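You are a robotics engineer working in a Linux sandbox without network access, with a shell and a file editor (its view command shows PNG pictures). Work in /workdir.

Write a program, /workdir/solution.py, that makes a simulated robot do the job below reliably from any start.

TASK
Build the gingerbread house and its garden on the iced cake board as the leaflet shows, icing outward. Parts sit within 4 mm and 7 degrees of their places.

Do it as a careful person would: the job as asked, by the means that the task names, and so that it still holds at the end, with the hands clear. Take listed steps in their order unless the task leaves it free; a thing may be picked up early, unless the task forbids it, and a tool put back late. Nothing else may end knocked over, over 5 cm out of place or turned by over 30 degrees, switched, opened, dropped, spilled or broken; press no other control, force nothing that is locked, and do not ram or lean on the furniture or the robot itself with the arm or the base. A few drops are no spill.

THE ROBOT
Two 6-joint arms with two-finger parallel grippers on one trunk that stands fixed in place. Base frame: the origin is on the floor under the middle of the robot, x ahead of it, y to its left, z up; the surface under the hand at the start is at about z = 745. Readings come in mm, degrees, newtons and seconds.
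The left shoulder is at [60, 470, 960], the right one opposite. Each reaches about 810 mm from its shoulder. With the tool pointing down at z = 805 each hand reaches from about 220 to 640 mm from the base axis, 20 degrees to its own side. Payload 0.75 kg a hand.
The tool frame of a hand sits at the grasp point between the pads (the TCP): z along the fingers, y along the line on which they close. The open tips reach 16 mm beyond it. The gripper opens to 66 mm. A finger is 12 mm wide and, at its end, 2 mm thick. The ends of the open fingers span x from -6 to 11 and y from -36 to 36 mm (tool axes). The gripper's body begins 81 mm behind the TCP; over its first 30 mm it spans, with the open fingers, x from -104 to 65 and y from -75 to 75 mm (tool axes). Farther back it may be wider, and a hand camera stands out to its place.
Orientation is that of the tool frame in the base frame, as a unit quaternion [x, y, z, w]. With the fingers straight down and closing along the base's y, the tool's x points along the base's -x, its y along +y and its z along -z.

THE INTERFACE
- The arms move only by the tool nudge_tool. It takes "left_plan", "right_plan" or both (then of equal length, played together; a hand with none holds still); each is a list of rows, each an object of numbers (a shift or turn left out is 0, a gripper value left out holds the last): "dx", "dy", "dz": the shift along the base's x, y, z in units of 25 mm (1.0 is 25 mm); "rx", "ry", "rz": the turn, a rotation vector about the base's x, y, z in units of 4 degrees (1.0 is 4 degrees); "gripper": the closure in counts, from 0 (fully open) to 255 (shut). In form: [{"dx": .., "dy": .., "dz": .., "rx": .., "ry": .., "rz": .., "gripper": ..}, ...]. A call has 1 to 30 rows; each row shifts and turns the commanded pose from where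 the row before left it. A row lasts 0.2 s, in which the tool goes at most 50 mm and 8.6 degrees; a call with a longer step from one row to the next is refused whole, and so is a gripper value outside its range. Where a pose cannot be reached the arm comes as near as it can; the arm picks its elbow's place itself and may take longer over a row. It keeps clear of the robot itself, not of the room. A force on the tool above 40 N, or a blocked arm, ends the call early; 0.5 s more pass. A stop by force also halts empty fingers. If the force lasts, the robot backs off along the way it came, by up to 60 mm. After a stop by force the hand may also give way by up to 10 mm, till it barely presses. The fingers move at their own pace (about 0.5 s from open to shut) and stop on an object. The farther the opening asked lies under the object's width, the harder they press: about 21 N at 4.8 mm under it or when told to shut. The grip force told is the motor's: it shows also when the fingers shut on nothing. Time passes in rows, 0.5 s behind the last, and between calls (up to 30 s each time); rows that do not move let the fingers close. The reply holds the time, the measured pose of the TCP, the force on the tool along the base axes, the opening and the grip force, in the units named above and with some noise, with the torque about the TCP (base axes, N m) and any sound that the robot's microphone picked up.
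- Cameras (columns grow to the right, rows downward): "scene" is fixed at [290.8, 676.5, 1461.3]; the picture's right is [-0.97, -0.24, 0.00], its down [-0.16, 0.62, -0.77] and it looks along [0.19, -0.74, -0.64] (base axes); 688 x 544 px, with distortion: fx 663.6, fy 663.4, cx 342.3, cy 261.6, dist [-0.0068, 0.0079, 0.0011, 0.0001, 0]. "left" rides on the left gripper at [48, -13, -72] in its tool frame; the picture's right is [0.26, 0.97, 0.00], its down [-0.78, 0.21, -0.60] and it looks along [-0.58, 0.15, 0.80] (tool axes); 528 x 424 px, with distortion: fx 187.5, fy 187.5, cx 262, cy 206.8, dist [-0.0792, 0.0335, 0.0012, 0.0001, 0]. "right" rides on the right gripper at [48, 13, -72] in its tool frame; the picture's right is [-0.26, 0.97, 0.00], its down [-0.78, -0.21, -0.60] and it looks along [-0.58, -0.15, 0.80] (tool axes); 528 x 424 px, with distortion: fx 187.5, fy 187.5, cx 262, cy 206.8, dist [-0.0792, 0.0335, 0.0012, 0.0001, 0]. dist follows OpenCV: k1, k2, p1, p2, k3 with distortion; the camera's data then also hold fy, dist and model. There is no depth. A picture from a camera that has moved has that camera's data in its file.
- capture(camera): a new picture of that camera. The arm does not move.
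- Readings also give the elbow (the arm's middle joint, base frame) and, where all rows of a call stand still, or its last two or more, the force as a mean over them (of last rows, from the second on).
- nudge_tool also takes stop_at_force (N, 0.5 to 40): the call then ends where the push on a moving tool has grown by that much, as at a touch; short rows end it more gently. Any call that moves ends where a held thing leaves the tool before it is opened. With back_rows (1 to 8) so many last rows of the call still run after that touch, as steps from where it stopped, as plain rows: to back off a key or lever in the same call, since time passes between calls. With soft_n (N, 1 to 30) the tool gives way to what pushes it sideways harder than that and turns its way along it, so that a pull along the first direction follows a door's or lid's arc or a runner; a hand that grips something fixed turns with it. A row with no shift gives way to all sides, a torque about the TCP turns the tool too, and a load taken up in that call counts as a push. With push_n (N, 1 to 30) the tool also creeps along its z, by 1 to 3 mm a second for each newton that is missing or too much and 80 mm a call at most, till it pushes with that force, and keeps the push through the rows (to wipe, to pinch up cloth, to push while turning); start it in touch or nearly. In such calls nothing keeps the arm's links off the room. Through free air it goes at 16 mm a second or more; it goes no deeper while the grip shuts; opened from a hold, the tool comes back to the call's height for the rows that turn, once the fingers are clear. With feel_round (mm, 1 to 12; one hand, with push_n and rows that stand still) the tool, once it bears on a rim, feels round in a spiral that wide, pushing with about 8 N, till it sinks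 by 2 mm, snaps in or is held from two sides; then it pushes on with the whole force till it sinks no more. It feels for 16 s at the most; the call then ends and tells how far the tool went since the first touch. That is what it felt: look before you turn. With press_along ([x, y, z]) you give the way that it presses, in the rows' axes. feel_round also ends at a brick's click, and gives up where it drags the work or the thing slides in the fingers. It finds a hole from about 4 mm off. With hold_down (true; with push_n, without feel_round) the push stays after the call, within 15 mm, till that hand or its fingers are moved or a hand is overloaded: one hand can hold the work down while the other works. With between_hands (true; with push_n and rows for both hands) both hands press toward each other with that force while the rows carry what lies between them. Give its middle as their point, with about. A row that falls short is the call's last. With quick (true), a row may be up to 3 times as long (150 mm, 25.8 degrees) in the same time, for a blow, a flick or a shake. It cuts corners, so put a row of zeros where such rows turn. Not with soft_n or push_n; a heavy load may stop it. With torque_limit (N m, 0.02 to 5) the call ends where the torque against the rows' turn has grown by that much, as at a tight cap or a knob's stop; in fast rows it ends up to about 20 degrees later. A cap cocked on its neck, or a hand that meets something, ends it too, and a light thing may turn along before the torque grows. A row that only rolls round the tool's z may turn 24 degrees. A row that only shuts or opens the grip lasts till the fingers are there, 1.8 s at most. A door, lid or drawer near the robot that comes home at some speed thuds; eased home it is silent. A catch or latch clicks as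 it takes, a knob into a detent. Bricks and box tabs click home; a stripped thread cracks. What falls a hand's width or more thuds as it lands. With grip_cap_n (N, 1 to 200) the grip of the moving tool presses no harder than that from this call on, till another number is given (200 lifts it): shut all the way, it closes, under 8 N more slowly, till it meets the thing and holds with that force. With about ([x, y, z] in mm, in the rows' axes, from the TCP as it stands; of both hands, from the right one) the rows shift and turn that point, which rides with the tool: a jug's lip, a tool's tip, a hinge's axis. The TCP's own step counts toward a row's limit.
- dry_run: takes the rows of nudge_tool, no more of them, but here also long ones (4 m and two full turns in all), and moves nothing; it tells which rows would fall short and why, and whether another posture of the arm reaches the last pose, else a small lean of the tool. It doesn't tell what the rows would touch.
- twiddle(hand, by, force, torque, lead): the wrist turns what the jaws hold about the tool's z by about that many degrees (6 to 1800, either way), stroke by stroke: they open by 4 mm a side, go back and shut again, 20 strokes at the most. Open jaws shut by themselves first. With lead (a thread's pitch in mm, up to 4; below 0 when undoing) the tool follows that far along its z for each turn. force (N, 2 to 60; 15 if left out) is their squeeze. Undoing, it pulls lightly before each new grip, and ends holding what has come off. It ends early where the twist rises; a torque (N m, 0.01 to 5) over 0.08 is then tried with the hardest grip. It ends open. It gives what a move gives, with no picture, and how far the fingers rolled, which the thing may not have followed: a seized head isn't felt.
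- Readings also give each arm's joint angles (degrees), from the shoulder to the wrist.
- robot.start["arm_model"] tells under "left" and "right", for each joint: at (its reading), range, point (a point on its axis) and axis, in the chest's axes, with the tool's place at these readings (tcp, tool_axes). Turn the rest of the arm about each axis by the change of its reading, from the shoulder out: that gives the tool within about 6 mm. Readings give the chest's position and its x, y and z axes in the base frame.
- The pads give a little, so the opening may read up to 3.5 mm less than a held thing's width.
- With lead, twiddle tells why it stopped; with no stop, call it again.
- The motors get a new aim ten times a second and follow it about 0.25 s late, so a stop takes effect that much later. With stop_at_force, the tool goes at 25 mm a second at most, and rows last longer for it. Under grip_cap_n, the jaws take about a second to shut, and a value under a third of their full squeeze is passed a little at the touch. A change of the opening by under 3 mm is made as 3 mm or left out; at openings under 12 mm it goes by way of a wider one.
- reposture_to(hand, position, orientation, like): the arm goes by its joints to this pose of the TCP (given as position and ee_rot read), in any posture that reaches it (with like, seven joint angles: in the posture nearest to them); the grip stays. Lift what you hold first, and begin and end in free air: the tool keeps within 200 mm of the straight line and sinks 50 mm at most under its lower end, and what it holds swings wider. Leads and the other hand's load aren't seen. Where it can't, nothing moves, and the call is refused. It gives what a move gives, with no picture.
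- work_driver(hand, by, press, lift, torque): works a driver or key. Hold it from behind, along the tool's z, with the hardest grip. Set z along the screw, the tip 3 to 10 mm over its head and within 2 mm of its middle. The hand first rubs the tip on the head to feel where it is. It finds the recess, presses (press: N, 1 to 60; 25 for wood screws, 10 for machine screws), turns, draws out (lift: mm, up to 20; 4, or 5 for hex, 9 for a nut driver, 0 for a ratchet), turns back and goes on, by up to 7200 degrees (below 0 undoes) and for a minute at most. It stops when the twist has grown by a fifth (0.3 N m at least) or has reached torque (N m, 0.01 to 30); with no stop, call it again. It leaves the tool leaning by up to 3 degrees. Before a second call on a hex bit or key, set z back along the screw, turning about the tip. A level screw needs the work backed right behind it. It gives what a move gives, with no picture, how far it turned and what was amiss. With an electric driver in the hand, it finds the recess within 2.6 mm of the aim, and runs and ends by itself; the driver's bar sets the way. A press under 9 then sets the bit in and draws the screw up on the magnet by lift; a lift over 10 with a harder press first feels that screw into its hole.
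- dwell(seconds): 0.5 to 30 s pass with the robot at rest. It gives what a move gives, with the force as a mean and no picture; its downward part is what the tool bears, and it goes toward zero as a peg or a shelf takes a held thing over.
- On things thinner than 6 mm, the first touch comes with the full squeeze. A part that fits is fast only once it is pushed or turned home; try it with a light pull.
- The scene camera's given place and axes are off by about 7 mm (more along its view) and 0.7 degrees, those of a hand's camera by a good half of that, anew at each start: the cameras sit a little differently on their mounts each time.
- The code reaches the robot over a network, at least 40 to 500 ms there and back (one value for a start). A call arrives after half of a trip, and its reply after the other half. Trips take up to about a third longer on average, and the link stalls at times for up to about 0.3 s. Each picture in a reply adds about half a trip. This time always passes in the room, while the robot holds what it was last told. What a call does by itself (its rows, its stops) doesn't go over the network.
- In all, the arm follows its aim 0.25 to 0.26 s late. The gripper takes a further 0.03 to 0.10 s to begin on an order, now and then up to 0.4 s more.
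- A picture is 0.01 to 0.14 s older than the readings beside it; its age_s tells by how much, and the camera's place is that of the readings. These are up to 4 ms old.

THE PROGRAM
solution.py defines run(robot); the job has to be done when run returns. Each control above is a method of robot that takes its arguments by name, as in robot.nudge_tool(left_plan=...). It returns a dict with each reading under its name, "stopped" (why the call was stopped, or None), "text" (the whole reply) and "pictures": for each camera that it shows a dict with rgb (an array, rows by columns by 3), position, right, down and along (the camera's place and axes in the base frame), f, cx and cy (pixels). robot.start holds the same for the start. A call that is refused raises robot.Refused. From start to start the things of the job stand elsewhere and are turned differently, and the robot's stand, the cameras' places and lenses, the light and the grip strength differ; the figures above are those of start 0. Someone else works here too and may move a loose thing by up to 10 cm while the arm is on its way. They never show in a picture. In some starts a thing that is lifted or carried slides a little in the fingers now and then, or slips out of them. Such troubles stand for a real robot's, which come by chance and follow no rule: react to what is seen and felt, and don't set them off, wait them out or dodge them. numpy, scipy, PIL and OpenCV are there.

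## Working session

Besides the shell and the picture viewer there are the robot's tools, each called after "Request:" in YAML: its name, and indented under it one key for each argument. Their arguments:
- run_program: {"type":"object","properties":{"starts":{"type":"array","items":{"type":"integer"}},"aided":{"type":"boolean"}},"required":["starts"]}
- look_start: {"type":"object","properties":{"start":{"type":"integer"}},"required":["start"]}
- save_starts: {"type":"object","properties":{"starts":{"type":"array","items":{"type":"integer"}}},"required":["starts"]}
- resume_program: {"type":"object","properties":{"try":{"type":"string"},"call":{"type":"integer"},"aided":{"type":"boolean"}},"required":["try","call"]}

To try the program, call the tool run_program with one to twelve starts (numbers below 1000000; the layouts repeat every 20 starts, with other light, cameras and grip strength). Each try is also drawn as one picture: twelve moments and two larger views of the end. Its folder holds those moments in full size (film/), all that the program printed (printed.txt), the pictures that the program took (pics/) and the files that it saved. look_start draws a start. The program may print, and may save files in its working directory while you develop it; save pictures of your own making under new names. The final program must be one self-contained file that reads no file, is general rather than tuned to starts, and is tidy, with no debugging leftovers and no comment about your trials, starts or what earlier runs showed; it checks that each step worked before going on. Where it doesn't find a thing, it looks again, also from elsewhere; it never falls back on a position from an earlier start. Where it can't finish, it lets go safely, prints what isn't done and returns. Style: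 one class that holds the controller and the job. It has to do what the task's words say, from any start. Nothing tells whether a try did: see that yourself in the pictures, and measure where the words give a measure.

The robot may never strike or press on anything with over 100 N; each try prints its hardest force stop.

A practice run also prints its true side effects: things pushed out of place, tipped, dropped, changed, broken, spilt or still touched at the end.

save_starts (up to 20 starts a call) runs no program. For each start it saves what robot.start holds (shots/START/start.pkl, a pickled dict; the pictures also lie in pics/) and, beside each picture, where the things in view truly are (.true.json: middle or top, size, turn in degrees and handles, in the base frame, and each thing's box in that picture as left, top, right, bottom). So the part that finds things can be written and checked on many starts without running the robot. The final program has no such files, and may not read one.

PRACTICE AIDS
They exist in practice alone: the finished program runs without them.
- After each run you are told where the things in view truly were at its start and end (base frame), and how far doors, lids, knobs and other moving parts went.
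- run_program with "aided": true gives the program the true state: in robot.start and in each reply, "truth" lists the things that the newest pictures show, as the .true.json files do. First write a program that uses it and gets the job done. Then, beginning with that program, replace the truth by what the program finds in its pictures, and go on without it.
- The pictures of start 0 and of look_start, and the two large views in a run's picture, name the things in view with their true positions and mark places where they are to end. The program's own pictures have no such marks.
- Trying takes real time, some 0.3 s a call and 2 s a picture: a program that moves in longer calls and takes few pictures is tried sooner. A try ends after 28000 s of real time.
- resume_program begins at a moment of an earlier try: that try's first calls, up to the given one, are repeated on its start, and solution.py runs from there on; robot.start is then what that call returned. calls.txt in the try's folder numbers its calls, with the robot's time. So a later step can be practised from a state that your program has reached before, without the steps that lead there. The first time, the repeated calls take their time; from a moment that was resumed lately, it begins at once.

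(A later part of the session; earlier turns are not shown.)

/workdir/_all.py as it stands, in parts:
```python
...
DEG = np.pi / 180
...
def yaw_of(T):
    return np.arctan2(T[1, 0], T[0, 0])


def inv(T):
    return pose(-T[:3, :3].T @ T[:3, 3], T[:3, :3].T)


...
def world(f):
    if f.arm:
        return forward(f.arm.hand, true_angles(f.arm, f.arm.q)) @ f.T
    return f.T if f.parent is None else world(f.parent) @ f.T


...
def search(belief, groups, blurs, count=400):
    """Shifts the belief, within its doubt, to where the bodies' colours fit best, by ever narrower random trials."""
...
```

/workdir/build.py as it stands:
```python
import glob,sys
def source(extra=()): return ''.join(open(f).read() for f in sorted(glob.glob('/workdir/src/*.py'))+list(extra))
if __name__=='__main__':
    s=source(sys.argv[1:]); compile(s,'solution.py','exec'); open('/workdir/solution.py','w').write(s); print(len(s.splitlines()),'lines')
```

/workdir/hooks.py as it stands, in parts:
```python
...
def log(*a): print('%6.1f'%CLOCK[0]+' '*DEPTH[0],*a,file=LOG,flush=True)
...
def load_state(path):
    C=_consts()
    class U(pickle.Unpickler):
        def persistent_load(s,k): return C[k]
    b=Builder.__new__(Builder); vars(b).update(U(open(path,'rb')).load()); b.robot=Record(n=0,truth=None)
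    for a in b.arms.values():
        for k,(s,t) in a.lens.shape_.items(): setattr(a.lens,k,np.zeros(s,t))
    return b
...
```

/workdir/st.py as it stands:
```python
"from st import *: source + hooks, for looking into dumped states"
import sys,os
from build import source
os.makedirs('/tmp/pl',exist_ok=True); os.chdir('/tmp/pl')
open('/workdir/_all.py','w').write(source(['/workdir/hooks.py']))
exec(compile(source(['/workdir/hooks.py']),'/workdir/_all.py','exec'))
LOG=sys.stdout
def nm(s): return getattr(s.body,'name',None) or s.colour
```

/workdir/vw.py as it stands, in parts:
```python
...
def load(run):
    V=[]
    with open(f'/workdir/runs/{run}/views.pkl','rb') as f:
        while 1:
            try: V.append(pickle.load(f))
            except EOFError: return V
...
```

```bash
cd /workdir && awk '$1>1500 && $1<1770' runs/023_start108/log.txt | grep -v " V[0-9]* \|FOLLOW 1" | cut -c1-150 | head -110
```

```text
1504.5  glide r 63.1 n7 miss [-1.2  0.6 -0.3] 0.2deg F [ 1. -1.  4.] gap 15.2
1505.4  glide r 1.4 n1 miss [-0.8 -0.4 -1.9] 0.6deg F [ 2.  2. -2.] gap 15.2
1507.9  gap r 0 -> 5.4 grip 16.9
1512.2  glide r 44.0 n5 miss [ 0.6 -0.6 -1.1] 0.2deg F [16.  9. -6.] gap 5.4
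1513.1  FOLLOW 23/24 moved 0.2 0.5deg
1513.1 #987 put green tree right
1513.1  #987 travel right 
1516.8  FOLLOW 8/9 moved 0.1 0.1deg
1516.8  #990 watch left [green tree,board,wall] board  [?,?,?]
1516.8   #990 travel left 
1528.6  FOLLOW 36/40 moved 0.4 0.3deg
1528.6  SIGHT h 30.7 top 30.7 (0.5 -2.2) ang 0.7 doubt 0.7 ERR [-0.1  0.3  0.4]
1532.8  glide r 21.7 n3 miss [-0.4  0.6 -0.3] 0.3deg F [2. 2. 4.] gap 5.4
1533.6  inch h 3.1 (0.0 0.9)
1534.6  inch h 0.4 (0.3 0.3)
1535.5  inch h 0.3 (0.5 0.0)
1536.3  FOLLOW 29/32 moved 0.2 0.3deg
1536.3  SIGHT h 0.5 top 0.6 (0.1 -1.0) ang 0.4 doubt 0.8 ERR [-0.5  0.3  0.2]
1539.2  gap r 16.0 -> 15.5 grip 0.2
1545.3  glide r 64.1 n7 miss [ 0.6 -0.5 -0.2] 0.5deg F [-0. -1. -8.] gap 15.5
1546.2  FOLLOW 49/61 moved 0.3 1.1deg
1546.2  SIGHT h 0.5 top 0.6 (0.3 -1.0) ang 1.3 doubt 0.8 ERR [-0.6  0.7  0.2]
1546.2 #1017 plan white tree [115. -20.   0.]
1546.2 (plan took 3.9s cpu)
1546.2 PLAN r@[10.  0. 36.] tilt 51 depth 19 l@[-18.   0.  14.] tilt 19 depth 38 cost 4.4 
1546.2 #1017 pick white tree right
1546.2  #1017 travel right  16 True
1559.1  glide r 7.7 n2 miss [-1.1 -0.1 -1.3] 0.3deg F [-15.  -2.   4.] gap 15.5
1562.6  glide r 32.4 n4 miss [-0.3  0.7  0.3] 0.2deg F [-15.  -4.   5.] gap 15.5
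1565.9  gap r 0 -> 6.1 grip 16.8
1570.3  glide r 44.0 n5 miss [ 0.5 -0.9 -0.7] 0.5deg F [14.  4. -8.] gap 6.1
1571.2  FOLLOW 31/32 moved 0.6 0.6deg
1571.2 #1035 hand_over white tree left
1571.2  #1035 travel right 
1578.6  FOLLOW 29/32 moved 0.5 0.3deg
1578.6  #1038 travel left  16 False
1578.6   SETBACK0 no free way for the left arm
1578.6  (travel took 5.2s cpu)
1578.6 PRINT Setback: no free way for the left arm.
1578.6 #1038 plan white tree [115. -20.   0.]
1578.6 (plan took 3.4s cpu)
1578.6 PLAN r@[ 8.  0. 37.] tilt 51 depth 19 l@[-14.   0.  12.] tilt 20 depth 45 cost 3.6 
1578.6 #1038 hand_over white tree left
1578.6  #1038 travel right 
1593.3  FOLLOW 27/32 moved 0.2 0.3deg
1593.3  #1042 travel left  16 False
1609.8  FOLLOW 23/32 moved 0.1 0.3deg
1613.3  glide l 5.6 n2 miss [ 0.8 -0.1 -0. ] 0.1deg F [ 2. -1.  5.] gap 15.7
1619.5  glide l 58.2 n7 miss [ 0.1 -0.  -0.3] 0.1deg F [-7. 12. -3.] gap 15.7
1622.8  gap l 0 -> 4.8 grip 16.5
1624.0  gap r 16.0 -> 15.4 grip 0.0
1628.4  glide r 35.2 n5 miss [ 0.1 -0.9 -0.9] 0.0deg F [-0.  1. -8.] gap 15.4
1629.3  FOLLOW 22/32 ->3 24/32 moved 0.6 1.3deg
1629.3 #1069 put white tree left
1629.3  #1069 travel left 
1637.8  #1072 watch right [white tree,board,wall] board  [?,?,?]
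1637.8   #1072 travel right 
1646.3  FOLLOW 37/52 moved 1.1 1.6deg
1646.3  SIGHT h 95.1 top 95.2 (-0.7 -0.3) ang 1.3 doubt 0.5 ERR [0.9 0.4 0.8]
1651.7  glide l 21.9 n3 miss [-0.3 -1.3  0.4] 0.1deg F [ 3. -2.  5.] gap 4.8
1652.5  glide l 1.4 n1 miss [-0.4  0.6 -3. ] 0.9deg F [-3.  1.  0.] gap 4.8
1653.4  glide l 3.1 n1 miss [0.2 0.2 0.3] 1.0deg F [ 20. -14.  -0.] gap 4.8
1654.3  inch h 68.4 (-0.0 0.8)
1655.2  inch h 63.3 (-0.2 0.8)
1656.0  inch h 54.7 (0.5 0.2)
1656.9  inch h 45.4 (0.4 0.3)
1657.7  inch h 37.0 (1.0 -0.1)
1658.6  FOLLOW 28/42 moved 0.2 0.2deg
1658.6  SIGHT h 37.7 top 37.8 (1.3 -0.2) ang 0.7 doubt 0.5 ERR [0.9 0.  0.4]
1662.2  glide l 1.1 n1 miss [-0.1 -0.2 -0.8] 0.5deg F [ 19. -13.  -0.] gap 4.8
1663.1  inch h 31.9 (0.8 0.0)
1664.0  inch h 26.2 (0.7 0.1)
1664.9  inch h 20.9 (0.5 0.3)
1665.7  inch h 15.2 (1.0 -0.1)
1666.6  inch h 9.6 (1.0 -0.4)
1667.4  inch h 4.6 (1.0 -0.3)
1668.4  inch h 0.7 (0.7 -0.3)
1669.3  inch h 0.7 (0.6 -0.2)
1670.1  FOLLOW 24/39 moved 0.3 0.4deg
1670.1  SIGHT h 1.5 top 1.6 (1.3 -0.1) ang 0.5 doubt 0.5 ERR [1.1 0.  0.2]
1679.3  gap l 16.0 -> 15.8 grip 0.1
1685.5  glide l 60.5 n7 miss [-0.7  1.  -1.4] 0.5deg F [-19.  11.   0.] gap 15.8
1686.3  FOLLOW 40/62 ->2 40/56 moved 1.2 0.9deg
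1686.3  SIGHT h 1.1 top 1.1 (0.3 0.3) ang 0.7 doubt 0.7 ERR [ 0.3 -0.   0.8]
1686.3 #1115 plan white tree [-115.  -20.    0.]
1686.3 PLAN r@[15.  0. 24.] tilt 17 depth 37 r@[15.  0. 24.] tilt 17 depth 37 cost 3.1 
1686.3 #1115 pick white tree right
1686.3  #1115 travel right  16 True
1700.5  glide r 7.3 n2 miss [0.4 0.6 0.2] 0.4deg F [4. 2. 4.] gap 15.4
1705.7  glide r 51.4 n6 miss [-0.4  1.1  0.7] 0.2deg F [-18.  -8.   5.] gap 15.4
1706.6  glide r 1.4 n1 miss [-0.2  0.3  0.7] 0.4deg F [-8. -2. -2.] gap 15.4
1709.2  gap r 0 -> 5.8 grip 16.1
1713.7  glide r 44.0 n5 miss [ 0.6 -0.9 -1.4] 0.7deg F [ 1.  1. -9.] gap 5.8
1714.5  FOLLOW 30/32 moved 1.2 0.5deg
1714.5 #1136 put white tree right
1714.5  #1136 travel right 
1722.2  FOLLOW 29/32 moved 0.2 0.3deg
1722.2  #1139 watch left [white tree,board,wall] board  [?,?,?]
1722.2   #1139 travel left 
1733.2  FOLLOW 52/57 moved 0.4 0.8deg
1733.2  SIGHT h 91.0 top 91.1 (0.1 0.0) ang 0.7 doubt 0.7 ERR [0.6 0.6 0.7]
1737.2  glide r 17.9 n3 miss [-0.4  0.7  0.3] 0.8deg F [-11. -12.   1.] gap 5.8
1738.1  inch h 69.9 (-0.4 -1.7)
1739.0  inch h 65.6 (0.4 -0.7)
1739.9  inch h 61.0 (0.9 0.2)
1740.8  inch h 54.2 (0.4 -1.0)
1741.7  inch h 47.5 (-0.4 -1.0)
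1742.5  inch h 38.1 (1.0 0.4)
1743.4  FOLLOW 37/43 moved 0.4 0.6deg
1743.4  SIGHT h 38.5 top 38.5 (1.0 0.6) ang 0.9 doubt 0.6 ERR [0.9 0.8 0.2]
```

```bash
cd /workdir && awk '$1>1743 && $1<1830' runs/023_start108/log.txt | grep -v "FOLLOW 1" | cut -c1-190 | head -40; cat > t76.py <<'E'
from st import *
b=load_state('/workdir/runs/023_start108/sb1.pkl')
B=world(b.board); print('board',B[:3,3],yaw_of(B)/DEG,b.front)
for p in b.bodies:
    if p.kind and p.parent is None or not p.kind: print(p.name,world(p)[:3,3].round(),world(p)[:3,2].round(2),p.misses,p.stopovers,p is b.due,(inv(B)@world(p))[:3,3].round())
E
python t76.py; grep -n "PLAN\|plan \|fetch\|set_down\|slide" runs/023_start108/log.txt | head -40 | cut -c1-170
python - <<'E'
from vw import *
V=load('023_start108'); last=None
for i,d in enumerate(V):
    p=sorted((t['name'][:3],*t['centre']) for t in d['truth'] or [] if t['name']=='lollipop')
    if len(p)==2 and (last is None or np.abs(np.array([x[1:] for x in p])-last).max()>15): print(i,d['call'],p); last=np.array([x[1:] for x in p])
E
```

```text
1743.4  V250 l board 158/186 0.2; wall 23/27 0.4; door gabl 10/10 0.2; roof 14/22 0.5; roof 13/24 0.5; green tre 21/23 0.5; stick 31/33 0.7
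1743.4  V251 r board 103/109 0.5; roof 43/44 0.8; green tre 21/28 0.3
1743.4  V252 s board 62/85 0.2; roof 27/33 0.4; stick 29/29 0.3
1743.4  FOLLOW 37/43 moved 0.4 0.6deg
1743.4  SIGHT h 38.5 top 38.5 (1.0 0.6) ang 0.9 doubt 0.6 ERR [0.9 0.8 0.2]
1746.0  glide r 0.8 n1 miss [-0.8  0.4 -0.2] 1.2deg F [-12. -14.   0.] gap 5.8
1747.0  glide r 0.9 n1 miss [-0.2  0.8 -0.9] 0.3deg F [12. 14. -4.] gap 5.8
1747.9  inch h 33.6 (0.9 0.1)
1748.8  inch h 28.8 (0.4 -0.0)
1749.7  inch h 23.6 (0.4 -0.2)
1750.6  inch h 19.2 (0.5 0.3)
1751.5  inch h 14.8 (0.2 -0.1)
1752.3  inch h 10.7 (-0.7 -1.6)
1753.2  inch h 5.1 (0.7 -0.8)
1754.1  inch h 1.0 (0.0 -0.6)
1755.0  inch h 0.5 (-0.5 -1.1)
1755.9  V253 l board 151/174 0.2; wall 25/27 0.5; door gabl 10/10 0.1; roof 19/21 0.6; roof 24/24 0.5; green tre 16/22 1.0; stick 32/33 0.8
1755.9  V254 r board 168/178 0.5; door gabl 14/23 0.5; green tre 6/10 0.9
1755.9  V255 s board 65/85 0.1; roof 20/23 0.2; stick 27/30 0.1
1755.9  FOLLOW 28/32 moved 0.2 0.7deg
1755.9  SIGHT h 1.1 top 1.1 (-0.8 -0.8) ang 0.9 doubt 0.6 ERR [0.5 0.8 0.8]
1759.0  gap r 16.0 -> 15.8 grip 0.0
1764.2  glide r 53.3 n6 miss [-0.  -0.8  0.3] 0.2deg F [ 9.  8. -6.] gap 15.8
1765.0  V256 l board 148/175 0.1; wall 25/25 0.5; roof 18/22 0.2; roof 20/25 0.4; green tre 22/22 0.7; stick 23/33 0.4
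1765.0  V257 r board 98/102 0.4; roof 43/44 0.5; green tre 21/29 0.3
1765.0  V258 s board 64/86 0.1; roof 21/25 0.2; stick 28/30 0.2
1765.0  FOLLOW 49/59 moved 1.2 0.4deg
1765.0  SIGHT h -0.0 top -0.0 (-1.0 -0.7) ang 1.1 doubt 0.6 ERR [ 0.1  1.  -0.3]
1765.0 #1183 plan lollipop [-40. -48.  41.]
1765.0 (plan took 11.5s cpu)
1765.0 #1183 plan lollipop [-40. -48.  41.]
1765.0 (plan took 13.0s cpu)
1765.0 SETBACK1 no grasp brings the lollipop to its place
1765.0 PRINT Setback: no grasp brings the lollipop to its place.
1765.0 #1183 plan lollipop [-40. -48.  41.]
1765.0 (plan took 12.9s cpu)
1765.0 #1183 plan lollipop [-40. -48.  41.]
1765.0 (plan took 13.2s cpu)
1765.0 SETBACK2 no grasp brings the lollipop to its place
1765.0 PRINT Setback: no grasp brings the lollipop to its place.
board [413.7  28.4 757.8] 93.38250352503636 325.69286516589386
board [414.  28. 758.] [0. 0. 1.] 0 0 False [0. 0. 0.]
leaflet [734. -36. 748.] [ 0. -0.  1.] 0 0 False [ -83. -316.   -8.]
panel rack [492. 319. 743.] [0. 0. 1.] 0 0 False [285. -96. -14.]
tree rack [ 504. -192.  743.] [ 0. -0.  1.] 0 0 False [-225.  -77.  -15.]
candy board [ 450. -320.  743.] [ 0. -0.  1.] 0 0 False [-350.  -16.  -15.]
lollipop [364.  22. 770.] [-1.   0.1  0.1] 1 3 True [-4. 50. 12.]
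lollipop [394. 113. 770.] [1.  0.1 0.2] 0 4 False [85. 15. 13.]
red gumdrop [ 435. -428.  744.] [0. 0. 1.] 0 0 False [-457.    5.  -15.]
yellow gumdrop [ 360. -169.  745.] [0. 0. 1.] 0 1 False [-194.   65.  -14.]
green gumdrop [558. 194. 744.] [ 0. -0.  1.] 0 2 False [ 156. -153.  -13.]
31:  78.2  #22 fetch board [407.2  26.4 758.1]
32:  78.2   PLAN r@[-0. -0. -0.] tilt 7 depth 16 r@[-0. -0. -0.] tilt 8 depth 16 cost 1.5 stopover at [ 354.8 -233.5  756. ]
47: 138.0   #44 set_down lollipop right
56: 159.1   #60 slide board [407.2  26.4 758.1]
72: 210.6  (fetch took 5.9s cpu)
75: 210.6  #100 fetch board [414.9  28.1 757.9]
76: 210.6  #100 plan lollipop [-40. -48.  41.]
77: 210.6  (plan took 6.0s cpu)
78: 210.6  PLAN r@[ 0. -0. -0.] tilt 6 depth 16 r@[ 0. -0. -0.] tilt 6 depth 16 cost 4.5 stopover at [ 377.9 -407.3  756. ]
89: 237.4  #117 set_down lollipop right
98: 253.5  #132 plan lollipop [-40. -48.  41.]
99: 253.5  (plan took 9.6s cpu)
100: 253.5  PLAN r@[ 0. -0. -0.] tilt 11 depth 16 r@[ 0. -0. -0.] tilt 12 depth 16 cost 1.4 stopover at [365.3  23.7 769.5]
111: 287.5  #150 set_down lollipop right
122: 318.9  #167 plan lollipop [ 40. -48.  41.]
123: 318.9  (plan took 8.4s cpu)
124: 318.9  PLAN r@[ 0. -0. -0.] tilt 41 depth 16 r@[ 0. -0. -0.] tilt 41 depth 16 cost 3.5 stopover at [437.4  -4.1 769.5]
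141: 366.5  #197 set_down lollipop right
150: 398.3  (set_down took 4.4s cpu)
151: 398.3  #214 plan lollipop [ 40. -48.  41.]
152: 398.3  (plan took 9.8s cpu)
153: 398.3  PLAN l@[ 0. -0. -0.] tilt 8 depth 16 l@[ 0. -0. -0.] tilt 4 depth 16 cost 3.2 stopover at [347.2 282.1 756. ]
170: 450.6  #238 set_down lollipop left
179: 476.1  #254 plan lollipop [ 40. -48.  41.]
180: 476.1  (plan took 9.4s cpu)
181: 476.1  PLAN l@[ 0. -0. -0.] tilt 6 depth 16 l@[ 0. -0. -0.] tilt 6 depth 16 cost 2.7 stopover at [348.8 329.5 756. ]
193: 510.6  #272 set_down lollipop left
202: 537.6  #289 plan red gumdrop [-70. -84.   0.]
203: 537.6  #289 plan yellow gumdrop [  0. -84.   0.]
204: 537.6  (plan took 8.2s cpu)
205: 537.6  PLAN r@[ 0.  0. 12.] tilt 0 depth 16 r@[ 0.  0. 12.] tilt 0 depth 16 cost 3.0 stopover at [ 360.6 -170.1  745. ]
217: 570.4  #308 set_down yellow gumdrop right
226: 590.5  #323 plan yellow gumdrop [  0. -84.   0.]
227: 590.5  (plan took 3.4s cpu)
228: 590.5  #323 plan green gumdrop [ 70. -84.   0.]
229: 590.5  (plan took 5.5s cpu)
230: 590.5  PLAN r@[ 0. -0. 12.] tilt 29 depth 16 r@[ 0. -0. 12.] tilt 29 depth 16 cost 1.3 stopover at [350.  -57.3 758.5]
242: 620.1  #341 set_down green gumdrop right
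251: 642.4  #357 plan green gumdrop [ 70. -84.   0.]
252: 642.4  (plan took 5.2s cpu)
0 1 [('lol', 374.0, 0.0, 753.0), ('lol', 656.0, -179.0, 753.0)]
11 44 [('lol', 375.0, 0.0, 788.0), ('lol', 656.0, -179.0, 753.0)]
13 48 [('lol', 331.0, -237.0, 787.0), ('lol', 656.0, -179.0, 753.0)]
15 64 [('lol', 332.0, -237.0, 753.0), ('lol', 656.0, -179.0, 753.0)]
19 117 [('lol', 332.0, -238.0, 787.0), ('lol', 645.0, -179.0, 753.0)]
21 120 [('lol', 353.0, -401.0, 785.0), ('lol', 645.0, -179.0, 753.0)]
23 135 [('lol', 354.0, -401.0, 753.0), ('lol', 645.0, -179.0, 753.0)]
24 150 [('lol', 352.0, -402.0, 786.0), ('lol', 645.0, -179.0, 753.0)]
26 155 [('lol', 383.0, 20.0, 799.0), ('lol', 645.0, -179.0, 753.0)]
28 171 [('lol', 382.0, 16.0, 767.0), ('lol', 645.0, -179.0, 753.0)]
29 197 [('lol', 382.0, 16.0, 767.0), ('lol', 649.0, -173.0, 788.0)]
31 202 [('lol', 382.0, 16.0, 767.0), ('lol', 456.0, 0.0, 797.0)]
33 217 [('lol', 382.0, 16.0, 767.0), ('lol', 457.0, 0.0, 767.0)]
35 238 [('lol', 382.0, 16.0, 767.0), ('lol', 457.0, 0.0, 803.0)]
37 242 [('lol', 331.0, 273.0, 787.0), ('lol', 382.0, 16.0, 767.0)]
39 257 [('lol', 332.0, 270.0, 753.0), ('lol', 382.0, 16.0, 767.0)]
40 272 [('lol', 332.0, 272.0, 788.0), ('lol', 382.0, 16.0, 767.0)]
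42 277 [('lol', 356.0, 347.0, 786.0), ('lol', 382.0, 16.0, 767.0)]
44 292 [('lol', 358.0, 345.0, 753.0), ('lol', 382.0, 16.0, 767.0)]
137 706 [('lol', 360.0, 346.0, 788.0), ('lol', 383.0, 16.0, 767.0)]
139 711 [('lol', 375.0, 107.0, 800.0), ('lol', 383.0, 16.0, 767.0)]
141 725 [('lol', 375.0, 104.0, 767.0), ('lol', 383.0, 16.0, 767.0)]
```

```bash
cd /workdir && sed -n 95,147p src/bb_parts.py; sed -n 76,94p src/bb_parts.py; awk '$1>1466 && $1<1960' runs/023_start93/log.txt | grep  "SIGHT\|PLAN\|SETB\|hand_over\|gap [lr]" | cut -c1-110 | awk 'NR%1==0' | head -70
```

```text
    return on_board(0, 32, side * 90, 128) @ pose(R=rot(X * -45 * DEG)) @ pose((0, -3.5, -101))


def kind(form, colour, width, centre, keys, way=Z, clear=0.0, engage=0.0, play=1.4, push=0.0, drop=0.0, grip=GRIP, within=(2.8, 5, 6)):
    """A kind of part; its keys are the points that have to fit. It comes to its place against way: it is free above clear, is
    guided below engage if it is no more than play aside, may be pushed with push (N) and is let go at drop above its seat.
    It is gripped across width with a force of grip. Seated, it is seen within so much above and aside, and so many degrees."""
    return Record(form=form, colour=colour, width=width, centre=np.array(centre, float), keys=np.array(keys, float), way=way,
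                  clear=clear, engage=engage, play=np.array(play), push=push, drop=drop, grip=grip, within=within)


def pair(x, z):
    return [(-x, 0, z), (x, 0, z)]


KINDS = {
    "wall": kind(WALL, "ginger", 7, (0, 0, 28), pair(61, 0), clear=7, engage=7, push=5),
    "door gable": kind(DOOR_GABLE, "ginger", 7, (0, 0, 52), pair(46, 0), clear=58, engage=30, play=1.8, push=5),
    "window gable": kind(WINDOW_GABLE, "ginger", 7, (0, 0, 52), pair(46, 0), clear=58, engage=30, play=1.8, push=5),
    "roof": kind(ROOF, "ginger", 7, (0, 0, 50), pair(44, 50), -Y, clear=13, engage=13, play=(1.2, 1, 3.5), push=2.5),
    "stick": kind(STICK, "stripes", 12, (0, 0, 0), [Z * 60, Z * -60], Y, clear=4, engage=4, play=3, drop=3, within=(2.8, 3, 6)),
    "green tree": kind(GREEN_TREE, "green", 7, (0, 0, 24), pair(30, 0), clear=6, engage=6, push=5),
    "white tree": kind(WHITE_TREE, "white", 7, (0, 0, 30), pair(8, 0), clear=70, engage=35, play=1.8, push=2.5),
    "lollipop": kind(LOLLIPOP, "red", 22, (0, 0, 0), [Z * -51], clear=11, engage=11, grip=20, within=(2.8, 5, 9)),
    **{f"{name} gumdrop": kind(gumdrop(colour), colour, 22, (0, 0, 12.5), [Z * 0], clear=6, engage=6, drop=5.5, grip=5,
                               within=(1.4, 5, 6))
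       for name, colour in (("red", "red"), ("yellow", "lemon"), ("green", "lime"))},
}

# The leaflet's steps: the kind of part and its places on the board.
STEPS = [
    ("wall", [on_board(s * 46, 32, s * 90) for s in (-1, 1)]),
    ("door gable", [on_board(0, 32 - 44.5)]),
    ("window gable", [on_board(0, 32 + 44.5, 180)]),
    ("roof", [roof_place(s) for s in (-1, 1)]),
    ("stick", [on_board(0, 32, 0, 134) @ UPRIGHT]),
    ("green tree", [on_board(s * 115, -20) for s in (-1, 1)]),
    ("white tree", [on_board(s * 115, -20, 90) for s in (-1, 1)]),
    ("lollipop", [on_board(s * 40, -48, 0, 41) for s in (-1, 1)]),
    ("red gumdrop", [on_board(-70, -84)]),
    ("yellow gumdrop", [on_board(0, -84)]),
    ("green gumdrop", [on_board(70, -84)]),
]

# What the holders bring: the kind of part and its pose on the holder.
HOLDERS = {
    "panel rack": (PANEL_RACK, [(name, pose((0, y, 8))) for name, y in
                                zip(("wall", "wall", "door gable", "window gable", "roof", "roof"), PANEL_SLOTS)]),
    "tree rack": (TREE_RACK, [(name, pose((0, y, 8))) for name, y in
                              zip(("green tree", "green tree", "white tree", "white tree"), TREE_SLOTS)]),
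    "candy board": (CANDY_BOARD, [("stick", pose((-25, 51.5, 23)) @ UPRIGHT)]),
}

WALL = cookie([(61, 0), (61, 58)] + slot(44.5, 58, 29)[::-1], "ginger",
              patches=[(rectangle(s * 8.8, s * 28.6, 18.7, 43), "yellow") for s in (-1, 1)])
DOOR_GABLE = gable(list(circle(0, 34.7, 14, 16)[:9]) + [(-14, 2), (14, 2)], "door")
WINDOW_GABLE = gable(circle(0, 43.7, 15, 16), "green")
ROOF = cookie([(64, 0), (64, 100)], "ginger", [rectangle(s * 39.6, s * 49.2, 42.1, 58.1) for s in (-1, 1)])
GREEN_TREE = cookie(TIERS + [(6.7, 70)] + slot(0, 70, 35, 1.6)[:2:-1], "green")
WHITE_TREE = cookie(slot(0, 0, 36)[3:] + TIERS + [(8.7, 63.6), (10, 63.6), (0, 86)], "white")
STICK = shape(hulls=[lathe([(6, -60), (6, 60)], "stripes")])
LOLLIPOP = shape(rods=[rod((0, 0, 0.9), (0, 0, -0.9), 11, "red"), rod((0, 0, -10), (0, 0, -49.5), 2.2, "stem")])
PANEL_RACK, TREE_RACK = holder(110, 296, 26, PANEL_SLOTS), holder(70, 186, 17, TREE_SLOTS)
CANDY_BOARD = shape([slab(rectangle(-45, 45, -125, 125), 0, 14.3, "wood")])
LEAFLET = shape([slab(rectangle(-212, 212, 0, 300), -2, 2, "white", T=pose(R=rot(X * 60 * DEG)))])


def on_board(x, y, yaw=0, z=0):
    return flat(x, y, yaw * DEG, z)


def roof_place(side):
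1466.2  SETBACK1 the white tree does not go in
1475.6 PLAN held r@[-11.   0.  30.] tilt 21 depth 30 cost 1.2 
1478.1  SIGHT h 92.1 top 92.2 (0.8 -0.4) ang 0.6 doubt 0.6 ERR [ 1.  -0.4 -0.2]
1493.4  SIGHT h 32.7 top 32.9 (2.3 -1.5) ang 1.3 doubt 0.6 ERR [ 0.8 -0.3  0.4]
1506.3  SIGHT h 11.2 top 11.2 (0.5 0.4) ang 0.5 doubt 0.6 ERR [ 0.9 -0.1 -0.1]
1515.9  SIGHT h 10.6 top 10.7 (-1.0 -0.2) ang 0.7 doubt 0.6 ERR [ 0.7 -0.1  0.3]
1524.2  SIGHT h 9.9 top 10.0 (0.9 -0.5) ang 0.8 doubt 0.6 ERR [ 0.7 -0.2 -0.4]
1531.7  SIGHT h 9.7 top 9.7 (0.5 -0.1) ang 0.7 doubt 0.6 ERR [ 0.1 -1.   0.4]
1550.4  SIGHT h 10.5 top 10.6 (0.2 -0.3) ang 1.0 doubt 0.7 ERR [ 1.2 -0.8 -0.8]
1558.2  SIGHT h 8.9 top 9.2 (0.2 0.2) ang 1.8 doubt 0.6 ERR [ 0.9 -0.8 -0.4]
1567.6  SIGHT h 9.2 top 9.2 (-0.3 0.2) ang 0.7 doubt 0.6 ERR [ 1.2 -0.4 -0.2]
1574.3  SIGHT h 9.1 top 9.1 (0.1 -0.2) ang 0.7 doubt 0.6 ERR [ 0.6 -1.  -0.2]
1584.0  SIGHT h 8.9 top 8.9 (-0.4 0.2) ang 0.7 doubt 0.6 ERR [ 1.1 -0.4 -0.4]
1591.8  SIGHT h 8.9 top 8.9 (-0.3 0.2) ang 0.8 doubt 0.6 ERR [ 1.2 -0.5 -0.4]
1598.7  SETBACK2 the white tree does not go in
1609.1 PLAN held r@[-11.   0.  31.] tilt 20 depth 30 cost 4.2 
1636.9  SIGHT h 92.9 top 92.9 (1.6 -1.2) ang 0.6 doubt 0.7 ERR [ 0.6 -0.6 -0.4]
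1653.0  SIGHT h 37.7 top 37.7 (0.7 -0.1) ang 0.4 doubt 0.6 ERR [ 0.8 -0.4  0.4]
1665.0  SIGHT h 7.8 top 7.8 (0.6 0.2) ang 0.3 doubt 0.6 ERR [ 1.1 -0.9 -0.5]
1674.7  SIGHT h 7.5 top 7.6 (0.5 0.2) ang 0.7 doubt 0.6 ERR [ 0.8 -0.7  0.2]
1681.6  SIGHT h 6.8 top 6.8 (0.5 0.0) ang 0.7 doubt 0.6 ERR [ 0.8 -0.9 -0.5]
1691.2  SIGHT h 6.5 top 6.5 (-0.1 0.5) ang 0.2 doubt 0.6 ERR [ 0.5 -0.9  0.2]
1705.5  SIGHT h 7.2 top 7.2 (0.2 0.1) ang 0.7 doubt 0.6 ERR [ 0.5 -0.8 -0.1]
1712.2  SIGHT h 6.4 top 6.4 (-0.2 0.0) ang 0.8 doubt 0.6 ERR [ 0.2 -0.8  0.1]
1719.9  SIGHT h 5.4 top 5.5 (0.8 0.4) ang 0.3 doubt 0.6 ERR [ 0.3 -1.2  0.1]
1728.2  SIGHT h 4.6 top 4.7 (-0.1 0.2) ang 0.5 doubt 0.6 ERR [0.  0.2 0.3]
1736.8  SIGHT h 3.9 top 4.0 (0.5 -0.1) ang 0.5 doubt 0.6 ERR [ 0.4  0.7 -0.4]
1745.2  SIGHT h 3.3 top 3.3 (0.1 -0.0) ang 0.6 doubt 0.6 ERR [ 0.2  0.7 -1. ]
1752.0  SETBACK3 the white tree does not go in
1762.3 PLAN r@[-11.   1.  31.] tilt 19 depth 30 l@[17.  0. 15.] tilt 175 depth 22 r@[-14.   0.  35.] tilt 23 d
1762.3 #1318 hand_over white tree left
1814.5  gap l 0 -> 5.0 grip 16.1
1816.0  gap r 16.0 -> 15.4 grip 0.1
1822.6 #1351 hand_over white tree right
1843.4  gap r 0 -> 5.0 grip 16.6
1844.9  gap l 16.0 -> 15.7 grip 0.0
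1883.5  SIGHT h 94.1 top 94.1 (-1.2 2.0) ang 1.3 doubt 0.6 ERR [ 0.5 -0.2  0.8]
1896.0  SIGHT h 38.6 top 38.7 (1.0 -1.2) ang 0.9 doubt 0.6 ERR [ 0.7 -0.2  0.3]
1910.2  SIGHT h 1.1 top 1.1 (-1.2 1.4) ang 0.1 doubt 0.8 ERR [0.3 0.3 0.8]
1918.3  gap r 16.0 -> 15.9 grip 0.0
1924.0  SIGHT h 0.6 top 0.7 (-0.7 1.7) ang 1.4 doubt 0.8 ERR [0.8 0.6 0.3]
1924.0 PLAN l@[ 0. -0. -0.] tilt 7 depth 16 l@[ 0. -0. -0.] tilt 75 depth 16 cost 0.6 
1930.6   gap l 31.0 -> 30.7 grip 0.0
1946.5  gap l 0 -> 21.4 grip 18.3
```

```bash
cd /workdir && python - <<'E'
from vw import *
V=load('023_start93'); last=None
for i,d in enumerate(V):
    if not 820<d['call']<1420: continue
    B=[t for t in d['truth'] or [] if 'cake' in t['name']]
    g=[t for t in d['truth'] or [] if t['name'].startswith('green tree') and t['centre'][0]>400 and t['centre'][1]>-200]
    w=[t for t in d['truth'] or [] if t['name'].startswith('white tree') and t['centre'][0]>450 and -150<t['centre'][1]<-80]
    if g and d['cam']=='left':
        p=(g[0]['centre'],g[0]['yaw'],g[0].get('tilt')),[(t['centre'],t['yaw'],t.get('tilt')) for t in w]
        if p!=last: print(i,d['call'],str(p).replace('.0',''))
        last=p
E
grep -n "def resting_poses" -A28 src/f_plan.py; cat > t77.py <<'E'
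import glob,re
for run in sorted(glob.glob('runs/02[0-3]_start*')):
    L=open(run+'/log.txt').read().split('\n'); cur=None
    for l in L:
        m=re.search(r'#\d+ (\w+) (\w+ ?\w*)',l)
        if m and m[1] in('put','plan','inspect','pick'):
            if cur and len(cur)>4: print(run[5:8],run[14:],' '.join(cur))
            cur=[] if m[1]=='put' and 'white' in l else None
        if cur is not None and (m:=re.search(r'SIGHT h ([-0-9.]+) ',l)): cur.append(m[1])
E
python t77.py
```

```text
191 824 (([512, -117, 794], -11, 0), [])
208 894 (([512, -117, 794], -11, 0), [([509, -120, 894], 79, 1)])
211 910 (([511, -117, 794], -12, 0), [([511, -118, 843], 79, 0)])
214 920 (([510, -118, 794], -12, 1), [([511, -118, 844], 79, 1)])
217 930 (([511, -118, 794], -11, 1), [([510, -119, 843], 79, 1)])
220 940 (([511, -117, 794], -11, 0), [([510, -118, 843], 79, 1)])
223 950 (([512, -116, 794], -11, 2), [([512, -120, 838], 79, 0)])
226 968 (([510, -116, 795], -12, 2), [([510, -117, 830], 78, 1)])
229 984 (([511, -117, 794], -12, 2), [([511, -117, 816], 79, 1)])
232 994 (([511, -117, 794], -12, 2), [([511, -118, 815], 79, 1)])
235 1004 (([511, -117, 794], -12, 2), [([511, -118, 814], 79, 1)])
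238 1014 (([511, -117, 794], -12, 1), [([511, -118, 813], 79, 1)])
241 1023 (([511, -117, 794], -12, 2), [([511, -118, 813], 79, 1)])
246 1044 (([511, -118, 875], -11, 4), [([511, -118, 894], 79, 1)])
249 1057 (([509, -119, 816], -11, 4), [([510, -119, 834], 79, 2)])
252 1071 (([511, -117, 794], -11, 1), [([511, -118, 813], 79, 1)])
255 1081 (([511, -116, 794], -11, 3), [([511, -117, 812], 79, 1)])
258 1090 (([510, -118, 794], -12, 0), [([510, -119, 812], 79, 1)])
261 1099 (([511, -118, 794], -12, 1), [([511, -119, 811], 78, 0)])
264 1110 (([511, -117, 795], -12, 1), [([511, -118, 813], 79, 1)])
267 1119 (([511, -118, 794], -11, 1), [([511, -119, 811], 78, 1)])
270 1130 (([512, -117, 794], -11, 2), [([512, -117, 811], 79, 1)])
273 1138 (([511, -117, 794], -11, 2), [([512, -118, 811], 79, 1)])
276 1149 (([512, -117, 794], -11, 2), [([512, -117, 811], 79, 1)])
284 1186 (([510, -118, 878], -12, 4), [([510, -119, 895], 78, 1)])
287 1202 (([511, -118, 823], -11, 4), [([511, -118, 839], 79, 1)])
290 1215 (([512, -118, 794], -12, 1), [([512, -118, 810], 78, 1)])
293 1226 (([512, -117, 794], -11, 1), [([512, -118, 809], 79, 1)])
296 1234 (([512, -117, 794], -11, 0), [([512, -118, 809], 79, 1)])
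299 1245 (([512, -117, 794], -12, 0), [([512, -118, 808], 79, 1)])
302 1255 (([512, -117, 795], -11, 0), [([512, -118, 809], 79, 1)])
305 1263 (([512, -117, 794], -11, 1), [([512, -118, 808], 79, 1)])
308 1272 (([512, -118, 794], -12, 0), [([512, -119, 807], 78, 0)])
311 1282 (([512, -117, 794], -12, 0), [([512, -118, 806], 78, 1)])
314 1292 (([511, -118, 794], -11, 1), [([511, -118, 806], 79, 1)])
317 1302 (([511, -117, 794], -11, 1), [([511, -118, 806], 79, 1)])
322 1331 (([423, 8, 1041], -177, 96), [])
326 1351 (([422, 8, 1041], -176, 96), [])
328 1354 (([434, 31, 988], -161, 106), [])
333 1377 (([434, 31, 990], -161, 107), [])
338 1388 (([440, -36, 794], -75, 0), [([514, -117, 895], 79, 1)])
341 1401 (([440, -36, 794], -75, 0), [([511, -118, 840], 80, 1)])
344 1416 (([440, -36, 794], -75, 0), [([513, -117, 802], 80, 1)])
205:def resting_poses(kind, board, front, things, rng, keep_off=(), count=900):
206-    """Poses in which a sweet may lie clear of all things, on the board or on the table behind its front."""
207-    found, standing = [], crowd([s for s in things.solids if s.form is not BOARD], -np.inf)
208-    for x, y, yaw in rng.uniform((front + 20, -420, -np.pi), (600, 330, np.pi), (count, 3)):
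209-        T = flat(x, y, yaw) @ lying_poses(kind.form)[0]
210-        if slack([solid(kind.form, T, margin=25)], crowd(keep_off, -np.inf)) < 0:
211-            continue
212-        if np.all(np.abs(apply(inv(board) @ T, kind.form.balls[:, :3])[:, :2]) < BOARD.box[1, :2] - 12):
213-            T = shifted(T, Z * (BOARD_TOP - TABLE))
214-            if slack([solid(kind.form, T, margin=15)], standing) > 0 and distance(BEADS, apply(inv(board) @ T, kind.form.balls[:, :3])).min() > 8:
215-                found.append(T)
216-        elif slack([solid(kind.form, T, margin=20)], crowd(things.solids, -np.inf)) > 0:
217-            found.append(T)
218-    return found
219-
220-
221-def poses_over(kind, rest, rng, count=600):
222-    """Tilted and raised poses from which a part falls to a resting pose, and how bad a fall that is for each."""
223-    tilts = unit(rng.normal(size=(count, 3)) * (X + Y)) * rng.uniform(0, 1.2, (count, 1)) ** 2
224-    T = rest @ rng.choice(symmetries(kind), count)
225-    T[:, :3, :3] = Rotation.from_rotvec(tilts).as_matrix() @ T[:, :3, :3]
226-    lowest = [np.min(P[..., 2, :3] @ kind.form.balls[:, :3].T - kind.form.balls[:, 3], -1) + P[..., 2, 3] for P in (rest, T)]
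227-    T[:, 2, 3] += lowest[0] - lowest[1] + rng.uniform(0, 4, count) ** 2
228-    return T, (T - rest)[:, 2] @ np.r_[kind.centre, 1] + 25 * np.linalg.norm(tilts, axis=1)
229-
230-
231-def handle_grasps(form, rng, count=600):
232-    """The handle by which a thing is slid, and grasps of it: the board's long pairs of beads, or the lip at a rack's end."""
233-    lean, side, along = rng.uniform(-1, 1, (count, 1)), signs(rng, count), rng.uniform(-20, 20, (count, 1))
020 60 95.0 38.8 35.4 35.4 35.0 34.6 7.3 3.3 2.6 0.2
020 70 94.2 38.0 34.7 0.7 -0.1
021 87 96.7 39.5 36.9 0.3 0.1
021 90 93.5 38.8 33.7 -0.4 -0.4
021 91 92.9 39.3 36.4 36.4 36.5 40.5 41.6 36.4 35.9 35.1 26.0 23.5
022 105 94.2 39.5 34.3 1.1 0.0
022 105 93.3 38.4 25.6 24.8 0.4 0.2
022 92 86.6 38.9 34.7 1.1 1.0
023 93 92.7 41.3 42.1 40.9 41.1 35.7 27.7 14.1 12.9 12.3 11.6 11.3
023 93 92.1 32.7 11.2 10.6 9.9 9.7 10.5 8.9 9.2 9.1 8.9 8.9
023 93 92.9 37.7 7.8 7.5 6.8 6.5 7.2 6.4 5.4 4.6 3.9 3.3
```

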